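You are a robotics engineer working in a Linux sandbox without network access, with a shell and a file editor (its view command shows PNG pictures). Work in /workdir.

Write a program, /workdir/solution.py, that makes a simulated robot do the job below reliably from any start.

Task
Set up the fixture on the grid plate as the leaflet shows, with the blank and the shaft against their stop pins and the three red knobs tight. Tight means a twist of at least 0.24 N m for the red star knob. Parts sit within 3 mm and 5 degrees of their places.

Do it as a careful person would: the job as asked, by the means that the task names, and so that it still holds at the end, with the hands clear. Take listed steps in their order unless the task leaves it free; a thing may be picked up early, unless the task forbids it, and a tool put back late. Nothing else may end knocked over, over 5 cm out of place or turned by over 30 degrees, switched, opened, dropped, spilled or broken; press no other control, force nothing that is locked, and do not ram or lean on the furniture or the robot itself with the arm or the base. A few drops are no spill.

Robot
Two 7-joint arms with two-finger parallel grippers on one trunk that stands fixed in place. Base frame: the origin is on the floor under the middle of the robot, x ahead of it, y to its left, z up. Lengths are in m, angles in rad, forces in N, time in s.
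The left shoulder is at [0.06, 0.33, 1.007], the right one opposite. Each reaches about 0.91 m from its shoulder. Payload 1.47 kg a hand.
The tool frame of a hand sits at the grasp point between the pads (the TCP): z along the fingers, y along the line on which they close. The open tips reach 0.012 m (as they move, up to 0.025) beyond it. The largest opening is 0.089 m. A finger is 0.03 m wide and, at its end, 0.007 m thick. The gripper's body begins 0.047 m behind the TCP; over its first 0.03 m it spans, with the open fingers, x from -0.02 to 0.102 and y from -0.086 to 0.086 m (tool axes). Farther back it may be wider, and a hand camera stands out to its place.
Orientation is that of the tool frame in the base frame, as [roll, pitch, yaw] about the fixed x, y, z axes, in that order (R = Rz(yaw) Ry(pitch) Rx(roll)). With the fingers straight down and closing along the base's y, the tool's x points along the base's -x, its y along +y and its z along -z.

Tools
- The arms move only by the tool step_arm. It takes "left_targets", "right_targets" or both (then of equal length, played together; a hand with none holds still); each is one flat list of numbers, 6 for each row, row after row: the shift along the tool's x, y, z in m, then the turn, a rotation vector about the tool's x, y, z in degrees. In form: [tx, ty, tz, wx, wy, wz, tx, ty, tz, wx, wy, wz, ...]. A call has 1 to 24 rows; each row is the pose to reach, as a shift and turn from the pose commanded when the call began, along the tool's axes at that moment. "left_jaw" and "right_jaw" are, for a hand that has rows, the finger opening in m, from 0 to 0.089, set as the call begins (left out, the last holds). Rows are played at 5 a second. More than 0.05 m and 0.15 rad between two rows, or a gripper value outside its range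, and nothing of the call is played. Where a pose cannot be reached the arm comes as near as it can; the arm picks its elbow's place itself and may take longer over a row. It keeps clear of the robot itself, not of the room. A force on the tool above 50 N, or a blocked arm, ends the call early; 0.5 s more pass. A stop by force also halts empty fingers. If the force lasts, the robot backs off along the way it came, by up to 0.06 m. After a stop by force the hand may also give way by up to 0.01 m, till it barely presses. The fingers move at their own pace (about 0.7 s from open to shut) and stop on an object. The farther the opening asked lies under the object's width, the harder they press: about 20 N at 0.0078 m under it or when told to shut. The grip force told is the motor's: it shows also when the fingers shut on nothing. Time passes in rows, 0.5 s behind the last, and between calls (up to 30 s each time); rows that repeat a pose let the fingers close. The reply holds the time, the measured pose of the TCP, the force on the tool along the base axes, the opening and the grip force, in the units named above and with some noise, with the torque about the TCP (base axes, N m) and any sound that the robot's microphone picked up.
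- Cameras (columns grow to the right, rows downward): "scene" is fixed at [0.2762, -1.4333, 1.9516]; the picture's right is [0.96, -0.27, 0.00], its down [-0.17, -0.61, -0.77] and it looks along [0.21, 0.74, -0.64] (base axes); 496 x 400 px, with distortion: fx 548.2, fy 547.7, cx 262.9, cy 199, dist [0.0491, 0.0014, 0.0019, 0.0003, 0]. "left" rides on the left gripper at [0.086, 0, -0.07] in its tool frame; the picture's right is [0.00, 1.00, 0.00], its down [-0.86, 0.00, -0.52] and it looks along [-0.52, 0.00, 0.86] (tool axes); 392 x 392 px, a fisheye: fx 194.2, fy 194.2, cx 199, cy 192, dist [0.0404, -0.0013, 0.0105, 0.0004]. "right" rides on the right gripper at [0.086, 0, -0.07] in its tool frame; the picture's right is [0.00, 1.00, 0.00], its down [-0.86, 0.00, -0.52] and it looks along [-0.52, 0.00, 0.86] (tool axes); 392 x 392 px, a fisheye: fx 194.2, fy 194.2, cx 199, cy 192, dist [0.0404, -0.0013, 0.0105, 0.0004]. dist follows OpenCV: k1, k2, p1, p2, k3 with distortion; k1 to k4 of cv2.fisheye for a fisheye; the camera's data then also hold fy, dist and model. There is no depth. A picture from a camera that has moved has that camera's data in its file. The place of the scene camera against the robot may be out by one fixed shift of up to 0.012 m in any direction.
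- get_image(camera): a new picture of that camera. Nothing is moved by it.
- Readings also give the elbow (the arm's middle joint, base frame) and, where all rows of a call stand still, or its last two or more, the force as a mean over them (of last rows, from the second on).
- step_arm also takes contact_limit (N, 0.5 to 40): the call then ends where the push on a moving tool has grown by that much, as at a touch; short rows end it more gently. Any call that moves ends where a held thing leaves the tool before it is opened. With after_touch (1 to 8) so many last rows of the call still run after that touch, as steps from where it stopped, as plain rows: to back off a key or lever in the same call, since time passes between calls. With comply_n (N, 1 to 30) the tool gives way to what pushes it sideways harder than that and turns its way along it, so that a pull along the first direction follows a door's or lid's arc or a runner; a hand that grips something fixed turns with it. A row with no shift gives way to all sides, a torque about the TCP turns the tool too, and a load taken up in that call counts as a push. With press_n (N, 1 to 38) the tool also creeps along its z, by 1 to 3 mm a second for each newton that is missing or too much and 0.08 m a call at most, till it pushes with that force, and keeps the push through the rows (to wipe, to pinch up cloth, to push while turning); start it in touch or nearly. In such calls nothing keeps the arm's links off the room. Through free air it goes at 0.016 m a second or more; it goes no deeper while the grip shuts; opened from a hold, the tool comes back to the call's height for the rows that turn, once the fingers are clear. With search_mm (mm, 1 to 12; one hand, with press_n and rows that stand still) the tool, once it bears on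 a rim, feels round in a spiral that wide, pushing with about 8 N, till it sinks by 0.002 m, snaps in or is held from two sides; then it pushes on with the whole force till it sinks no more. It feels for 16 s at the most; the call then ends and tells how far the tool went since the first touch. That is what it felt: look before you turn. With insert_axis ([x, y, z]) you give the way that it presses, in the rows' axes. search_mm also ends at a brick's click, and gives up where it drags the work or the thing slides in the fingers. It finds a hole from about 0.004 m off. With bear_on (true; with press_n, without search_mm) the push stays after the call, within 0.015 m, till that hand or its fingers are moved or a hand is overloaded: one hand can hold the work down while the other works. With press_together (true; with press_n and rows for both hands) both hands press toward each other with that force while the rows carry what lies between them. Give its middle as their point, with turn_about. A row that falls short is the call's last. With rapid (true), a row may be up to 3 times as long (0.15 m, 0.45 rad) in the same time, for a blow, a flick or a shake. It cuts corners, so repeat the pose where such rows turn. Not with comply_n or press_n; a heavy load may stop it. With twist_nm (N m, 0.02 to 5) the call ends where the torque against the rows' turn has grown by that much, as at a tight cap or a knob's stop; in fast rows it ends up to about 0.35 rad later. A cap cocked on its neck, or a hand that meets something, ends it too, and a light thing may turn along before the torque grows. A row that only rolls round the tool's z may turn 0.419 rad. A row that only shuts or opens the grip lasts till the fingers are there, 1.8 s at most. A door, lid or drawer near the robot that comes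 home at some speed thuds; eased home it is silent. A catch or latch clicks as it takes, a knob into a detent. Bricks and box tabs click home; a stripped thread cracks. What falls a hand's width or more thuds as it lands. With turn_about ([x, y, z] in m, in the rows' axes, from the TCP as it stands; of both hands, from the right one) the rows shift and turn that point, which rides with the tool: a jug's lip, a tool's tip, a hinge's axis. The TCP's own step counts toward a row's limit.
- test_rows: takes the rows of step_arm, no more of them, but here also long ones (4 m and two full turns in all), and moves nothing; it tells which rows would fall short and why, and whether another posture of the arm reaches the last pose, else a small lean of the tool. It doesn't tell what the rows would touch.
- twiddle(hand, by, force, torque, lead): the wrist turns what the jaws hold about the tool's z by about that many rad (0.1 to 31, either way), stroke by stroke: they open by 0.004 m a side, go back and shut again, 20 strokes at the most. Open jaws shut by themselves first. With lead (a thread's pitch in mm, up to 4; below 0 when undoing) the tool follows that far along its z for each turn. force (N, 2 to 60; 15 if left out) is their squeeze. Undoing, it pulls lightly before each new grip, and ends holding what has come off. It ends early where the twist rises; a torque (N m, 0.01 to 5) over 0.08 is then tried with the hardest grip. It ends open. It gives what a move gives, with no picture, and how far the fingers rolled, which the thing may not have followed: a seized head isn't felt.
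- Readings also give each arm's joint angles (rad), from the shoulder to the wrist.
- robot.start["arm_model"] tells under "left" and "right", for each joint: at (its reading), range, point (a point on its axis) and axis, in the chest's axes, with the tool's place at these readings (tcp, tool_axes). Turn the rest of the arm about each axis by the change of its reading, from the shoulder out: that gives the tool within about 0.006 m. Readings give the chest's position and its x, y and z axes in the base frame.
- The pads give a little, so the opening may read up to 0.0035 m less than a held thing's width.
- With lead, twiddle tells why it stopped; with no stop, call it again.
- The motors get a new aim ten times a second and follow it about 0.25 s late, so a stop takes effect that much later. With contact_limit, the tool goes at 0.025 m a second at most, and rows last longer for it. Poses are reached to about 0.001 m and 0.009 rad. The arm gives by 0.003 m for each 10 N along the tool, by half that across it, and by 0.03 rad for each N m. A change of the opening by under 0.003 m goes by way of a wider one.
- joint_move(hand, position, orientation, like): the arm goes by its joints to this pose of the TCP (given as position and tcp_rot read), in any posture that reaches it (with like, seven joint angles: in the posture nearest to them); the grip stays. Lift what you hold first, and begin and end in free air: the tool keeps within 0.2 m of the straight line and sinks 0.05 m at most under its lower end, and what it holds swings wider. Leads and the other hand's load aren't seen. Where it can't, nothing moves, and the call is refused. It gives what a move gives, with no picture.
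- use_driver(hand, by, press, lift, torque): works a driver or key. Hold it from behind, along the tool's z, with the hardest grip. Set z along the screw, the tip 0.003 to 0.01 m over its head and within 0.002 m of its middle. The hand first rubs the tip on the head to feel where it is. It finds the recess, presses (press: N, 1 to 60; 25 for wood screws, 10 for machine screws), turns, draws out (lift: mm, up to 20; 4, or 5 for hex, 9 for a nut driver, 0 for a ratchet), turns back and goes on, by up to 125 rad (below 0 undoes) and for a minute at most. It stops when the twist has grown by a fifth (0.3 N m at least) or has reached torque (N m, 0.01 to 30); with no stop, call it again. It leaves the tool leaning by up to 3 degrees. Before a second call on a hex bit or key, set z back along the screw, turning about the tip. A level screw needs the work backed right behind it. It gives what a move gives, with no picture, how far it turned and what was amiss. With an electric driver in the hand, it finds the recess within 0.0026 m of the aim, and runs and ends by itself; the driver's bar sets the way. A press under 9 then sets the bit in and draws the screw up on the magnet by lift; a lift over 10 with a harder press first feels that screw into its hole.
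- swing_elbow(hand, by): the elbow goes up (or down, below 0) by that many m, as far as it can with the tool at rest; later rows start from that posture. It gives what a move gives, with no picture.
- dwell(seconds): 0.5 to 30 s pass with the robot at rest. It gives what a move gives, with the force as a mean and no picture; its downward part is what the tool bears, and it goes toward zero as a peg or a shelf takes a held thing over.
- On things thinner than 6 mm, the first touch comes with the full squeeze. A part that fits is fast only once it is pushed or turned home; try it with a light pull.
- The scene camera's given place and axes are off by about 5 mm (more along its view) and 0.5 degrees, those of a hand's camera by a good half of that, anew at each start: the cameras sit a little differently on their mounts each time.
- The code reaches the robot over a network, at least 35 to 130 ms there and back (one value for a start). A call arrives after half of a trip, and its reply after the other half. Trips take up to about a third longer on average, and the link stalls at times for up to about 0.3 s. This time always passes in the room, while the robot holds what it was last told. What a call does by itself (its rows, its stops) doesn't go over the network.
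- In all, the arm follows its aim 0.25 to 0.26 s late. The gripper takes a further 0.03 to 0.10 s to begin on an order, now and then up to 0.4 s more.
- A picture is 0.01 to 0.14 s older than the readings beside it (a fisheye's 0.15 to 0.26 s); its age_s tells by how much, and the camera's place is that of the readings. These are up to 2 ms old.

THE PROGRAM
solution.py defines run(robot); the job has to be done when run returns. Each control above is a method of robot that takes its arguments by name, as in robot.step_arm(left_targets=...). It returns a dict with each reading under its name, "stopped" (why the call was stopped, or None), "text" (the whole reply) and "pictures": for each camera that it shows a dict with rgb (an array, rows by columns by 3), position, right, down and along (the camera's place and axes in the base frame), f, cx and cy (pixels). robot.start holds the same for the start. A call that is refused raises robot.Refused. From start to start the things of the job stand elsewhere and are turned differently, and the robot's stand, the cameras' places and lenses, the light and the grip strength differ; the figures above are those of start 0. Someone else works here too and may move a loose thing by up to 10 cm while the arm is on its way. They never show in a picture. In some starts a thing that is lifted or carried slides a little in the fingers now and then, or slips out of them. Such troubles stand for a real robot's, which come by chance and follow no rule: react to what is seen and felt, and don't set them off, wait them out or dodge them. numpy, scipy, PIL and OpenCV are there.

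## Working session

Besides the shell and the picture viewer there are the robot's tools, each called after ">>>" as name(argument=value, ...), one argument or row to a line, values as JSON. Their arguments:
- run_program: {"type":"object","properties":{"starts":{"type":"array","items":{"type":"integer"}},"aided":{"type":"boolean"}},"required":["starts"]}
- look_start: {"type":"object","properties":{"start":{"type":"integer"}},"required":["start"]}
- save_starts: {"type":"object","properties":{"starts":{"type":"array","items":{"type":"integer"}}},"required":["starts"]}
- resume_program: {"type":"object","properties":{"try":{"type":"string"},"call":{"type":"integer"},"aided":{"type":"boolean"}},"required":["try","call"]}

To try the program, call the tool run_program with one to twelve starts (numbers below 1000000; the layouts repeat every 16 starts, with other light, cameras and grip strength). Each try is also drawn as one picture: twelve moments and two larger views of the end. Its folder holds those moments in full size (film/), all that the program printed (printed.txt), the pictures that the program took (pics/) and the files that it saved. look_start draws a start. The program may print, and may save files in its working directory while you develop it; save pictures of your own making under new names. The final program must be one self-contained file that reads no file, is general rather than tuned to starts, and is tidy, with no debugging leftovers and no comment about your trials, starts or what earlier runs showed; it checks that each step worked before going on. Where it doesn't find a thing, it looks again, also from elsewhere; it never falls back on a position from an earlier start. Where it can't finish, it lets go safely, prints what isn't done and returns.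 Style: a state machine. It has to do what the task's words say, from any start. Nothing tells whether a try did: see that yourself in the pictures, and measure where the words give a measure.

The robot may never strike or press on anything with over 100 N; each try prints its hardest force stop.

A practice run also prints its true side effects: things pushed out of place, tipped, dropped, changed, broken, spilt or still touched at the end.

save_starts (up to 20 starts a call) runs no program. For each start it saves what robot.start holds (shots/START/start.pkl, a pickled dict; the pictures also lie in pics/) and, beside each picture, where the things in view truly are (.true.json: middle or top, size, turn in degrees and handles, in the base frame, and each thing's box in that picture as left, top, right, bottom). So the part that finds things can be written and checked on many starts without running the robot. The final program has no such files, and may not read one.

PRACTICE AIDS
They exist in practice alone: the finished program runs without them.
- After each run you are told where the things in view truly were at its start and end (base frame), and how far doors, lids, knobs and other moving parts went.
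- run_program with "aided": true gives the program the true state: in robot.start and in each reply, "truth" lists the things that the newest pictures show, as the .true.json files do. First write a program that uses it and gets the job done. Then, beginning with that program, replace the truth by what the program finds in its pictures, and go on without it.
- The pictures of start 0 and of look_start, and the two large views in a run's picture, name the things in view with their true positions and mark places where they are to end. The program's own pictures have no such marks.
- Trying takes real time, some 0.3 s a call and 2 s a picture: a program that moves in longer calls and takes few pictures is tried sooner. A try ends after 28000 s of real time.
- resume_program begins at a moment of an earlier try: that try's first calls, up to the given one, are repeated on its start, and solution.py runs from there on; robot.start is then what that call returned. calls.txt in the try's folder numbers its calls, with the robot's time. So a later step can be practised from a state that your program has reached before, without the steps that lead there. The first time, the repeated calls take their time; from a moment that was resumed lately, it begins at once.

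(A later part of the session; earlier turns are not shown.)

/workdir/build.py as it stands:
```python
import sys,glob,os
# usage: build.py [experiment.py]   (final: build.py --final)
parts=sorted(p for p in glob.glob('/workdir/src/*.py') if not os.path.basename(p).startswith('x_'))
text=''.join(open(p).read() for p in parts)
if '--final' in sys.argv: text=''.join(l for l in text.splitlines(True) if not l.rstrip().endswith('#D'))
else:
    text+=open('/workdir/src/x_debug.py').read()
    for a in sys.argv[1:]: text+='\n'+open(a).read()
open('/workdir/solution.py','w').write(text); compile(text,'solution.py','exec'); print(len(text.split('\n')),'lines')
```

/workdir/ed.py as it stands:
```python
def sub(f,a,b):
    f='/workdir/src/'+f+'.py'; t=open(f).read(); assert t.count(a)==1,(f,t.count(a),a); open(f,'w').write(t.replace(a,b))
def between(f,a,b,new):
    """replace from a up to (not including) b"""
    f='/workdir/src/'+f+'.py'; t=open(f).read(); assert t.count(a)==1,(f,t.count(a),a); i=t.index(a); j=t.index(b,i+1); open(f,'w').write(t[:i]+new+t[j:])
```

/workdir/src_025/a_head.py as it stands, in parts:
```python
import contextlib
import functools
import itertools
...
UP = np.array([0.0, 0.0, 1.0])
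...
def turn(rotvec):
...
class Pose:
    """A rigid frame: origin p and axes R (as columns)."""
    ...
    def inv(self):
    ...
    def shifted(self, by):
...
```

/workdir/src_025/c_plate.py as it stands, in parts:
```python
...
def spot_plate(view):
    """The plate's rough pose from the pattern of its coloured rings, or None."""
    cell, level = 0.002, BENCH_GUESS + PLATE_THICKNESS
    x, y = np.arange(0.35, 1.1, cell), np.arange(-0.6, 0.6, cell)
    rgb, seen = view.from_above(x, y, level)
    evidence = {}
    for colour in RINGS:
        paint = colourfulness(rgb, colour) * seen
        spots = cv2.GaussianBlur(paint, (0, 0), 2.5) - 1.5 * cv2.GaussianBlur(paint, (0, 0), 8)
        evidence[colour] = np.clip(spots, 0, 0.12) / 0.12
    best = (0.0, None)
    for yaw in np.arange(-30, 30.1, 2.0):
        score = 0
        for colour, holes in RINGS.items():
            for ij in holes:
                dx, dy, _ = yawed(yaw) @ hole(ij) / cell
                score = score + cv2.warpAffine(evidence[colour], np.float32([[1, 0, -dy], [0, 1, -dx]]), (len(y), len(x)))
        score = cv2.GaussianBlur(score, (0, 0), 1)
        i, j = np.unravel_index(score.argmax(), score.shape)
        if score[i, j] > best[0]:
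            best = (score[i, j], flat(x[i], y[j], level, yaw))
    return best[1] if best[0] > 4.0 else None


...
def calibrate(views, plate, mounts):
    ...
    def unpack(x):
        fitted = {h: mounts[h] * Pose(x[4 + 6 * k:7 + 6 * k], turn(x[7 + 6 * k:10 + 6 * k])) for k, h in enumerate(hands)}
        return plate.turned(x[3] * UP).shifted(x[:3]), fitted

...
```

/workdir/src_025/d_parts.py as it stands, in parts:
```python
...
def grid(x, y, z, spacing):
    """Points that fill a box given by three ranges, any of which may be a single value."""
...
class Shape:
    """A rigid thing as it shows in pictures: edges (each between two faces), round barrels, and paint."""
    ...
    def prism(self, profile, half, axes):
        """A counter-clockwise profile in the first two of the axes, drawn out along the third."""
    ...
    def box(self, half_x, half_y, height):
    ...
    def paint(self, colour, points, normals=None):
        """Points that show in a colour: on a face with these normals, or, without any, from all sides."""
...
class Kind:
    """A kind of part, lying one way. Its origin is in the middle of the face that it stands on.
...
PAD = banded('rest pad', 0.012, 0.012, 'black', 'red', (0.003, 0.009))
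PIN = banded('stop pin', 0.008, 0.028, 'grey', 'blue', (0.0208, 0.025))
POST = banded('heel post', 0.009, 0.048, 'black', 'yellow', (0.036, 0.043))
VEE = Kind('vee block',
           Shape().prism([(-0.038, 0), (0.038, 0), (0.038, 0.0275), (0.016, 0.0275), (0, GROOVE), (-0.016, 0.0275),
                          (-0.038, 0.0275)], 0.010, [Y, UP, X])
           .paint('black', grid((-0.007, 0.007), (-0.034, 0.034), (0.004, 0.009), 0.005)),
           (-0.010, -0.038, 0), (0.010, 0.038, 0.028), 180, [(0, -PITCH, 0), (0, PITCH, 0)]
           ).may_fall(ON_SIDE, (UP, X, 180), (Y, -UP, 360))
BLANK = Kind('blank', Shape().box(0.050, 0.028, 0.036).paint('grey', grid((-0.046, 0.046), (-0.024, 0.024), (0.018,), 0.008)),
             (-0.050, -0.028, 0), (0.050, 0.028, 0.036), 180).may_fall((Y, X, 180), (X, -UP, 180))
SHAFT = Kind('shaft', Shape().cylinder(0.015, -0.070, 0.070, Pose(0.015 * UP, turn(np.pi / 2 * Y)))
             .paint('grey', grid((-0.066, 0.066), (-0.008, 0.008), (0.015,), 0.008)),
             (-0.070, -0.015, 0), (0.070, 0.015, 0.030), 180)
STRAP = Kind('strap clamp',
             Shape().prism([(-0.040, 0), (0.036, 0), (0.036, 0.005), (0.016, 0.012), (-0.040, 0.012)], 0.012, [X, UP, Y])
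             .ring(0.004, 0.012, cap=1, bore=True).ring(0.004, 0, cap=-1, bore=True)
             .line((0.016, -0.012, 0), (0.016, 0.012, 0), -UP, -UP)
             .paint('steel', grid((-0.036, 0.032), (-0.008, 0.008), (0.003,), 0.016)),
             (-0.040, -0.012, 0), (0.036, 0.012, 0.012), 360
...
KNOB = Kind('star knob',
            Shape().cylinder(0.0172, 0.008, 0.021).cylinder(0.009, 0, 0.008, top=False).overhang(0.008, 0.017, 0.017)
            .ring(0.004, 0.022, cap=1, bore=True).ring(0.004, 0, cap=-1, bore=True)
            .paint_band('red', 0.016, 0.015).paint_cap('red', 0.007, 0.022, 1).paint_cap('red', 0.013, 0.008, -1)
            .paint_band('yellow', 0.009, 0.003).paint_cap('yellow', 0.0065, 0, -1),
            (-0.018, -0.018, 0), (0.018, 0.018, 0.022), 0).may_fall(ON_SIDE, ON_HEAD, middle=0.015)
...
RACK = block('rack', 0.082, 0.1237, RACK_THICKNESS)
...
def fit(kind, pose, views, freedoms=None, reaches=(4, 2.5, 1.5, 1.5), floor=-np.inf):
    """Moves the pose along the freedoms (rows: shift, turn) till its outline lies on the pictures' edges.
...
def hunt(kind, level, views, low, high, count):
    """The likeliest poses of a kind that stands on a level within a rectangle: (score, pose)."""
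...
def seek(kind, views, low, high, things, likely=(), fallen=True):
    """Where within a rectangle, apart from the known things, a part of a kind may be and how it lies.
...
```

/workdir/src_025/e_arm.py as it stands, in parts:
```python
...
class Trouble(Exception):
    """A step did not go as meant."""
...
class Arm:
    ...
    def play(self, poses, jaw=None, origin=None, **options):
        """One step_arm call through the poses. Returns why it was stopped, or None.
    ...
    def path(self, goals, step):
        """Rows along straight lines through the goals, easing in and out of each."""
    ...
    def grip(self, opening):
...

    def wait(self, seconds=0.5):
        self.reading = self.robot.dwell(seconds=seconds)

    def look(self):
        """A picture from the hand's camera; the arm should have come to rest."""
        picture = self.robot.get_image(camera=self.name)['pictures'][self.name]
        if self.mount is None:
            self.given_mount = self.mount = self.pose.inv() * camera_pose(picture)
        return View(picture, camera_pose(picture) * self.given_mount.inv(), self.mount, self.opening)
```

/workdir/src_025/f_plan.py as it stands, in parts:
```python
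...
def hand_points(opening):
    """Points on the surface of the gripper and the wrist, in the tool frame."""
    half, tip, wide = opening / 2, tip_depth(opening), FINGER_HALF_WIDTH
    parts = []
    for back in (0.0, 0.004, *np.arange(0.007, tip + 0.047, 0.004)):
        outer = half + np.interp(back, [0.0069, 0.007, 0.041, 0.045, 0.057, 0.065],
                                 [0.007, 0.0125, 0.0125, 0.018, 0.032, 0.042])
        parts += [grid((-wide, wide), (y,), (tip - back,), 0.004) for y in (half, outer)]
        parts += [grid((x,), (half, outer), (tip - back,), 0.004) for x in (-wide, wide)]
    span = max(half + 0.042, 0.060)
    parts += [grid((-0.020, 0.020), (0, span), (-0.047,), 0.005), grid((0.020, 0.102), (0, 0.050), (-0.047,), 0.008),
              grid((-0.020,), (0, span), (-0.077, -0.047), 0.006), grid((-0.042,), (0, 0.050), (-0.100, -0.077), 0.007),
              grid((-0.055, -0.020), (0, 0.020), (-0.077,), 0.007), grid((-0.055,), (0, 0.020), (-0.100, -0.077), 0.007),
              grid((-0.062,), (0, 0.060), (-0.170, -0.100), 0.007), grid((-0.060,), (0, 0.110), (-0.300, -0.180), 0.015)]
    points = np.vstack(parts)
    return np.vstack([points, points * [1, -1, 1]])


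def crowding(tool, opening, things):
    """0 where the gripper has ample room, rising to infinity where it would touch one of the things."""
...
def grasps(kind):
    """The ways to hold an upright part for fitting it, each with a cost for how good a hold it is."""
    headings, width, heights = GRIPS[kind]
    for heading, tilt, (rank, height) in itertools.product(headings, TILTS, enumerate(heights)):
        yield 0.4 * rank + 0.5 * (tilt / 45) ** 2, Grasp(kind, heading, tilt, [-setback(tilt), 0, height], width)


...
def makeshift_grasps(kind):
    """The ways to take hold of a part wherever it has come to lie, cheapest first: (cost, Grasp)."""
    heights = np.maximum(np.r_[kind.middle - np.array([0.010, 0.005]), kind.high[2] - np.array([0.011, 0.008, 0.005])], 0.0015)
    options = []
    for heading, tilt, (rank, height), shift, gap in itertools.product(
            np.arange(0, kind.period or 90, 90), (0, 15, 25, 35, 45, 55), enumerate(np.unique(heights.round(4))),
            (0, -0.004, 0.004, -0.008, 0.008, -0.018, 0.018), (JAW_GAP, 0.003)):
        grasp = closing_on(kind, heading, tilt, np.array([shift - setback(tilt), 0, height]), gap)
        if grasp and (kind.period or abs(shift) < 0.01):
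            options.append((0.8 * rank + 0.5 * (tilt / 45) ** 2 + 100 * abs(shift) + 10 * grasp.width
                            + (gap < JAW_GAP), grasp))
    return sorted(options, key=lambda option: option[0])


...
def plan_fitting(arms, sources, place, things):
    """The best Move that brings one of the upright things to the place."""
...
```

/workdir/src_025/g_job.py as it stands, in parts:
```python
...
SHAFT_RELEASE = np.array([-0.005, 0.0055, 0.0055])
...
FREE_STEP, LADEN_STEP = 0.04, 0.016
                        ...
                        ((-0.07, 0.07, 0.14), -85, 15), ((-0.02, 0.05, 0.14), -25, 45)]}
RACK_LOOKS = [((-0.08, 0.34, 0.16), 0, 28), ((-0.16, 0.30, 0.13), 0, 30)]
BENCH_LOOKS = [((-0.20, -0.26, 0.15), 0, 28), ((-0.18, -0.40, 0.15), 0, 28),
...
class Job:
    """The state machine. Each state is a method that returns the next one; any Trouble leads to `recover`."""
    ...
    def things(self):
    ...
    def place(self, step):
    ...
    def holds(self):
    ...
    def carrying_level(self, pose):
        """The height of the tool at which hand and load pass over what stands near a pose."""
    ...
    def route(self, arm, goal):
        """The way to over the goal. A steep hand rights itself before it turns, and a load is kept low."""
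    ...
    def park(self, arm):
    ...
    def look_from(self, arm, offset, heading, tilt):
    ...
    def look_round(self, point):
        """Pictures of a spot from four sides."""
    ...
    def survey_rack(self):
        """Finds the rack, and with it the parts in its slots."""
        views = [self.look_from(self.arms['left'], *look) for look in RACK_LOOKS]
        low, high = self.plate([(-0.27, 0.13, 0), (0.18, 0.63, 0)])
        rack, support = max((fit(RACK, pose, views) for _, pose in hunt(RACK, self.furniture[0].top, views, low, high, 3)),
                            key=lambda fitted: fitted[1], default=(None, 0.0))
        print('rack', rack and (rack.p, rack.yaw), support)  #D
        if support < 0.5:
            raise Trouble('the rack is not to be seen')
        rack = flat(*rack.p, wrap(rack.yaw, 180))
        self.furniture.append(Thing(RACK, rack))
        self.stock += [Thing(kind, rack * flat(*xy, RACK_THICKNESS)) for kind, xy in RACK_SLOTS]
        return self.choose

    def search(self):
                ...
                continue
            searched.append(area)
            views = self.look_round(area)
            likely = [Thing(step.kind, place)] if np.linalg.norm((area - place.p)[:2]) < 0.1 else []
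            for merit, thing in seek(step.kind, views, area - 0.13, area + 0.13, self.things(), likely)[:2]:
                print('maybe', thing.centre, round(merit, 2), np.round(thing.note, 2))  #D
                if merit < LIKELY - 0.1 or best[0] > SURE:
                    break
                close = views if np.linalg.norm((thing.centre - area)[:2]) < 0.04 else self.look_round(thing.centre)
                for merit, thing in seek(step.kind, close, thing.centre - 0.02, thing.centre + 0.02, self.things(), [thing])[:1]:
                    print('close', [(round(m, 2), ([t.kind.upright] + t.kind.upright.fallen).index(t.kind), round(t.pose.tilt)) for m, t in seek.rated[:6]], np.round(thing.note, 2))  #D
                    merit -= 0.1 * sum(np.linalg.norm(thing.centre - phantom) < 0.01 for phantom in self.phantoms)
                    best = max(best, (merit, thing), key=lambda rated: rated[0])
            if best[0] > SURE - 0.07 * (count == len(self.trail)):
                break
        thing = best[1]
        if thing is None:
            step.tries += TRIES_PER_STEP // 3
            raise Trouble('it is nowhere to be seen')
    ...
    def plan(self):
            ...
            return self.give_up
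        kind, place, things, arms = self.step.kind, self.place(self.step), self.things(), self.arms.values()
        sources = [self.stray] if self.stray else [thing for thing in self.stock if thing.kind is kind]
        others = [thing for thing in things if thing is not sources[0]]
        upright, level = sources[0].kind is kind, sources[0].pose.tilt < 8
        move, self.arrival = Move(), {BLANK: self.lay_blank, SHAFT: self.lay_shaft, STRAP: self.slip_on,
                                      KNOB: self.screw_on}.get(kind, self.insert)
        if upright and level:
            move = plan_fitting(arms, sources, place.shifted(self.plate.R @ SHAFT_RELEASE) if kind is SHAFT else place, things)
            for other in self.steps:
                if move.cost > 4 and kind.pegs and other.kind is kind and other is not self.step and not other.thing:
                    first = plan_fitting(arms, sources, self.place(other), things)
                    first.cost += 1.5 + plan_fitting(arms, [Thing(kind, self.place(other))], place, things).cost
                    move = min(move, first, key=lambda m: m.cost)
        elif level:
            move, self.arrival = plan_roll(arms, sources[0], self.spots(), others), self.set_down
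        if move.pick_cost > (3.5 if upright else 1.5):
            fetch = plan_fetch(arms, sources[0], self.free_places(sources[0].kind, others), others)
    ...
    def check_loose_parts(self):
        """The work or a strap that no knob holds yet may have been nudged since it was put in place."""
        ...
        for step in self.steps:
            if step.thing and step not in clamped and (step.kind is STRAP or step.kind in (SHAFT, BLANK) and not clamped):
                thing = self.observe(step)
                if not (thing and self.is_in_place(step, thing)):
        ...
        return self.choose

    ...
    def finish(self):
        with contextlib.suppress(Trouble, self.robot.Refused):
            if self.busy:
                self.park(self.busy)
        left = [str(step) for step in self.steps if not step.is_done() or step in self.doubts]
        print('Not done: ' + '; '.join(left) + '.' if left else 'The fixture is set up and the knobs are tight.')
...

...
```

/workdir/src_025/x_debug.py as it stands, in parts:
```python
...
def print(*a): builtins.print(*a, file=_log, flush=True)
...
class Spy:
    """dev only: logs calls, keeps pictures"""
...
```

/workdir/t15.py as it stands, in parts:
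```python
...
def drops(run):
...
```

```bash
cd /workdir && cat > /tmp/p2.py <<'EOF'
from ed import *
sub('a_head','import contextlib\n','''"""Sets up the milling fixture on the grid plate, step by step as its leaflet shows.

The plate is found first, and its pattern of holes is used to calibrate the hand cameras. Parts are
found by fitting their outlines and colours to pictures. Each is carried low to its place, set down
by touch and looked at before the next step begins. A part that has been moved or has slipped is
searched for, stood up or slid free if need be, and taken again. The knobs are run down stroke by
stroke, then tightened until the wrist measures the twist.

Lengths are in metres; yaws, headings and tilts are in degrees. The state machine is the class Job.
"""
import contextlib
''')
sub('c_plate','''                score = score + cv2.warpAffine(evidence[colour], np.float32([[1, 0, -dy], [0, 1, -dx]]), (len(y), len(x)))
''','''                shift = np.float32([[1, 0, -dy], [0, 1, -dx]])
                score = score + cv2.warpAffine(evidence[colour], shift, (len(y), len(x)))
''')
sub('c_plate','''        fitted = {h: mounts[h] * Pose(x[4 + 6 * k:7 + 6 * k], turn(x[7 + 6 * k:10 + 6 * k])) for k, h in enumerate(hands)}
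''','''        fitted = {h: mounts[h] * Pose(shift, turn(rotvec)) for h, (shift, rotvec) in zip(hands, x[4:].reshape(-1, 2, 3))}
'''.replace("fitted = {h: mounts[h] * Pose(shift, turn(rotvec)) for h, (shift, rotvec) in zip(hands, x[4:].reshape(-1, 2, 3))}",
"fitted = {hand: mounts[hand] * Pose(shift, turn(rotvec))\n                  for hand, (shift, rotvec) in zip(hands, x[4:].reshape(-1, 2, 3))}"))
sub('d_parts','''BLANK = Kind('blank', Shape().box(0.050, 0.028, 0.036).paint('grey', grid((-0.046, 0.046), (-0.024, 0.024), (0.018,), 0.008)),
''','''BLANK = Kind('blank', Shape().box(0.050, 0.028, 0.036)
             .paint('grey', grid((-0.046, 0.046), (-0.024, 0.024), (0.018,), 0.008)),
''')
sub('d_parts','''             Shape().prism([(-0.040, 0), (0.036, 0), (0.036, 0.005), (0.016, 0.012), (-0.040, 0.012)], 0.012, [X, UP, Y])
''','''             Shape().prism([(-0.040, 0), (0.036, 0), (0.036, 0.005), (0.016, 0.012), (-0.040, 0.012)],
                           0.012, [X, UP, Y])
''')
between('f_plan','    parts += [grid((-0.020, 0.020), (0, span), (-0.047,), 0.005)','    points = np.vstack(parts)','''    parts += [grid((-0.020, 0.020), (0, span), (-0.047,), 0.005),
              grid((0.020, 0.102), (0, 0.050), (-0.047,), 0.008),
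              grid((-0.020,), (0, span), (-0.077, -0.047), 0.006),
              grid((-0.042,), (0, 0.050), (-0.100, -0.077), 0.007),
              grid((-0.055, -0.020), (0, 0.020), (-0.077,), 0.007),
              grid((-0.055,), (0, 0.020), (-0.100, -0.077), 0.007),
              grid((-0.062,), (0, 0.060), (-0.170, -0.100), 0.007),
              grid((-0.060,), (0, 0.110), (-0.300, -0.180), 0.015)]
''')
sub('f_plan','''    heights = np.maximum(np.r_[kind.middle - np.array([0.010, 0.005]), kind.high[2] - np.array([0.011, 0.008, 0.005])], 0.0015)
''','''    heights = np.r_[kind.middle - np.array([0.010, 0.005]), kind.high[2] - np.array([0.011, 0.008, 0.005])]
    heights = np.unique(np.maximum(heights, 0.0015).round(4))
''')
sub('f_plan','enumerate(np.unique(heights.round(4)))','enumerate(heights)')
between('e_arm','    def wait(self','    def look(self)','')
sub('g_job','''RACK_LOOKS = [((-0.08, 0.34, 0.16), 0, 28), ((-0.16, 0.30, 0.13), 0, 30)]''',
'''RACK_LOOKS = [((-0.08, 0.34, 0.16), 0, 28), ((-0.16, 0.30, 0.13), 0, 30),
              ((-0.12, 0.44, 0.16), 10, 25), ((-0.10, 0.22, 0.16), -10, 25)]''')
between('g_job','''        """Finds the rack, and with it''','''        print('rack',''','''        """Finds the rack, and with it the parts in its slots. Each new try adds a picture from elsewhere."""
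        views = [self.look_from(self.arms['left'], *look) for look in RACK_LOOKS[:2 + self.step.tries]]
        low, high = self.plate([(-0.27, 0.13, 0), (0.18, 0.63, 0)])
        fits = [fit(RACK, pose, views) for _, pose in hunt(RACK, self.furniture[0].top, views, low, high, 3)]
        rack, support = max(fits, key=lambda fitted: fitted[1], default=(None, 0.0))
''')
sub('g_job','''                close = views if np.linalg.norm((thing.centre - area)[:2]) < 0.04 else self.look_round(thing.centre)
                for merit, thing in seek(step.kind, close, thing.centre - 0.02, thing.centre + 0.02, self.things(), [thing])[:1]:
''','''                spot = thing.centre
                close = views if np.linalg.norm((spot - area)[:2]) < 0.04 else self.look_round(spot)
                for merit, thing in seek(step.kind, close, spot - 0.02, spot + 0.02, self.things(), [thing])[:1]:
''')
sub('g_job','''            move = plan_fitting(arms, sources, place.shifted(self.plate.R @ SHAFT_RELEASE) if kind is SHAFT else place, things)
''','''            release = place.shifted(self.plate.R @ SHAFT_RELEASE) if kind is SHAFT else place
            move = plan_fitting(arms, sources, release, things)
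''')
sub('g_job','''            if step.thing and step not in clamped and (step.kind is STRAP or step.kind in (SHAFT, BLANK) and not clamped):
''','''            loose = step not in clamped if step.kind is STRAP else step.kind in (SHAFT, BLANK) and not clamped
            if step.thing and loose:
''')
sub('g_job','''            if self.busy:
                self.park(self.busy)
        left''','''            if self.busy and self.plate:
                self.park(self.busy)
        left''')
EOF
PYTHONPATH=$PYTHONPATH:/workdir python3 /tmp/p2.py && awk 'length>120 && !/#D$/ {print FILENAME": "FNR": "length}' src/[a-g]*.py; python3 build.py --final; python3 t19.py 3 | cut -c1-300
```

```text
1970 lines
3 pad:inse:l0.2/t20(0s) pad:inse:l0.6/t30(1s) pad:inse:l0.8/t8(1s) pin:inse:r0.2/t25(0s) pin:inse:r0.8/t40(1s) pin:inse:l0.5/t35(1s) pin:inse:l0.5/t35(1s) post:inse:l1.0/t40(0s) post:inse:r0.6/t25(0s) post:inse:l0.0/t-0(0s) block:inse:l4.3/t35(0s)RELAY block:inse:r2.4/t8(0s) block:inse:l0.4/t35(0s) 
```

```bash
cd /workdir && cat > e10.py <<'EOF'
# dev: lets parts go on the real carry route, to exercise the recoveries
DROP_CHANCE = {PAD: .45, PIN: .45, POST: .55, VEE: .55, SHAFT: .7, BLANK: .5, STRAP: .5, KNOB: .5}
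class TestJob(Job):
    def __init__(s, robot):
        super().__init__(robot); s.rng = np.random.default_rng(int(abs(robot.start['left_position'][0]) * 1e6) + SEED); s.dropped = set(); s.drops = []
    def carry(s):
        m, rng = s.move, s.rng; arm = m.arm; kind = s.step.kind
        first = s.step not in s.dropped; s.dropped.add(s.step)
        if not first or rng.random() > DROP_CHANCE[kind]: return super().carry()
        tool = m.end * s.held.inv(); goal = tool.shifted((s.carrying_level(tool) - tool.p[2]) * UP)
        rows = arm.path(s.route(arm, goal), LADEN_STEP)
        k = int(rng.integers(1, max(len(rows) - 1, 2)))
        for a in range(0, k, 20): arm.play(rows[a:min(a + 20, k)])
        c = (arm.pose * s.held).p
        with contextlib.suppress(Trouble): arm.play(rows[k:k + 4] + rows[k:k + 4][-1:], jaw=min(0.089, m.grasp.width + 0.008))
        arm.grip(0)
        print('DROP', kind.name, c); s.drops.append(s.step)
        raise Trouble('drop')
    def run_down(s):
        return s.accept
    def choose_knob(s):
        for st in s.steps: st.tight_rounds = 2
        builtins.print('drops', ' '.join(f'{st.kind.name.split()[-1][:3]}{st.tries}' for st in s.drops))
        s.look_round(s.plate([0, 0.09, 0])); return s.finish
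    def give_up(s):
        builtins.print('GIVE UP', s.step); print('GIVE UP', s.step)
        if s.holds() or s.step.kind in (VEE, SHAFT, BLANK) or not s.calibrated: s.choose_knob(); return super().give_up()
        s.stock = [t for t in s.stock if t is not s.stray]; s.stray = s.move = None
        return s.accept
SEED = 1
def run(robot):
    try: TestJob(Spy(robot)).run()
    except Exception:
        import traceback; print(traceback.format_exc()); builtins.print(traceback.format_exc()[-300:])
EOF
python3 build.py e10.py
```

```text
2087 lines
```

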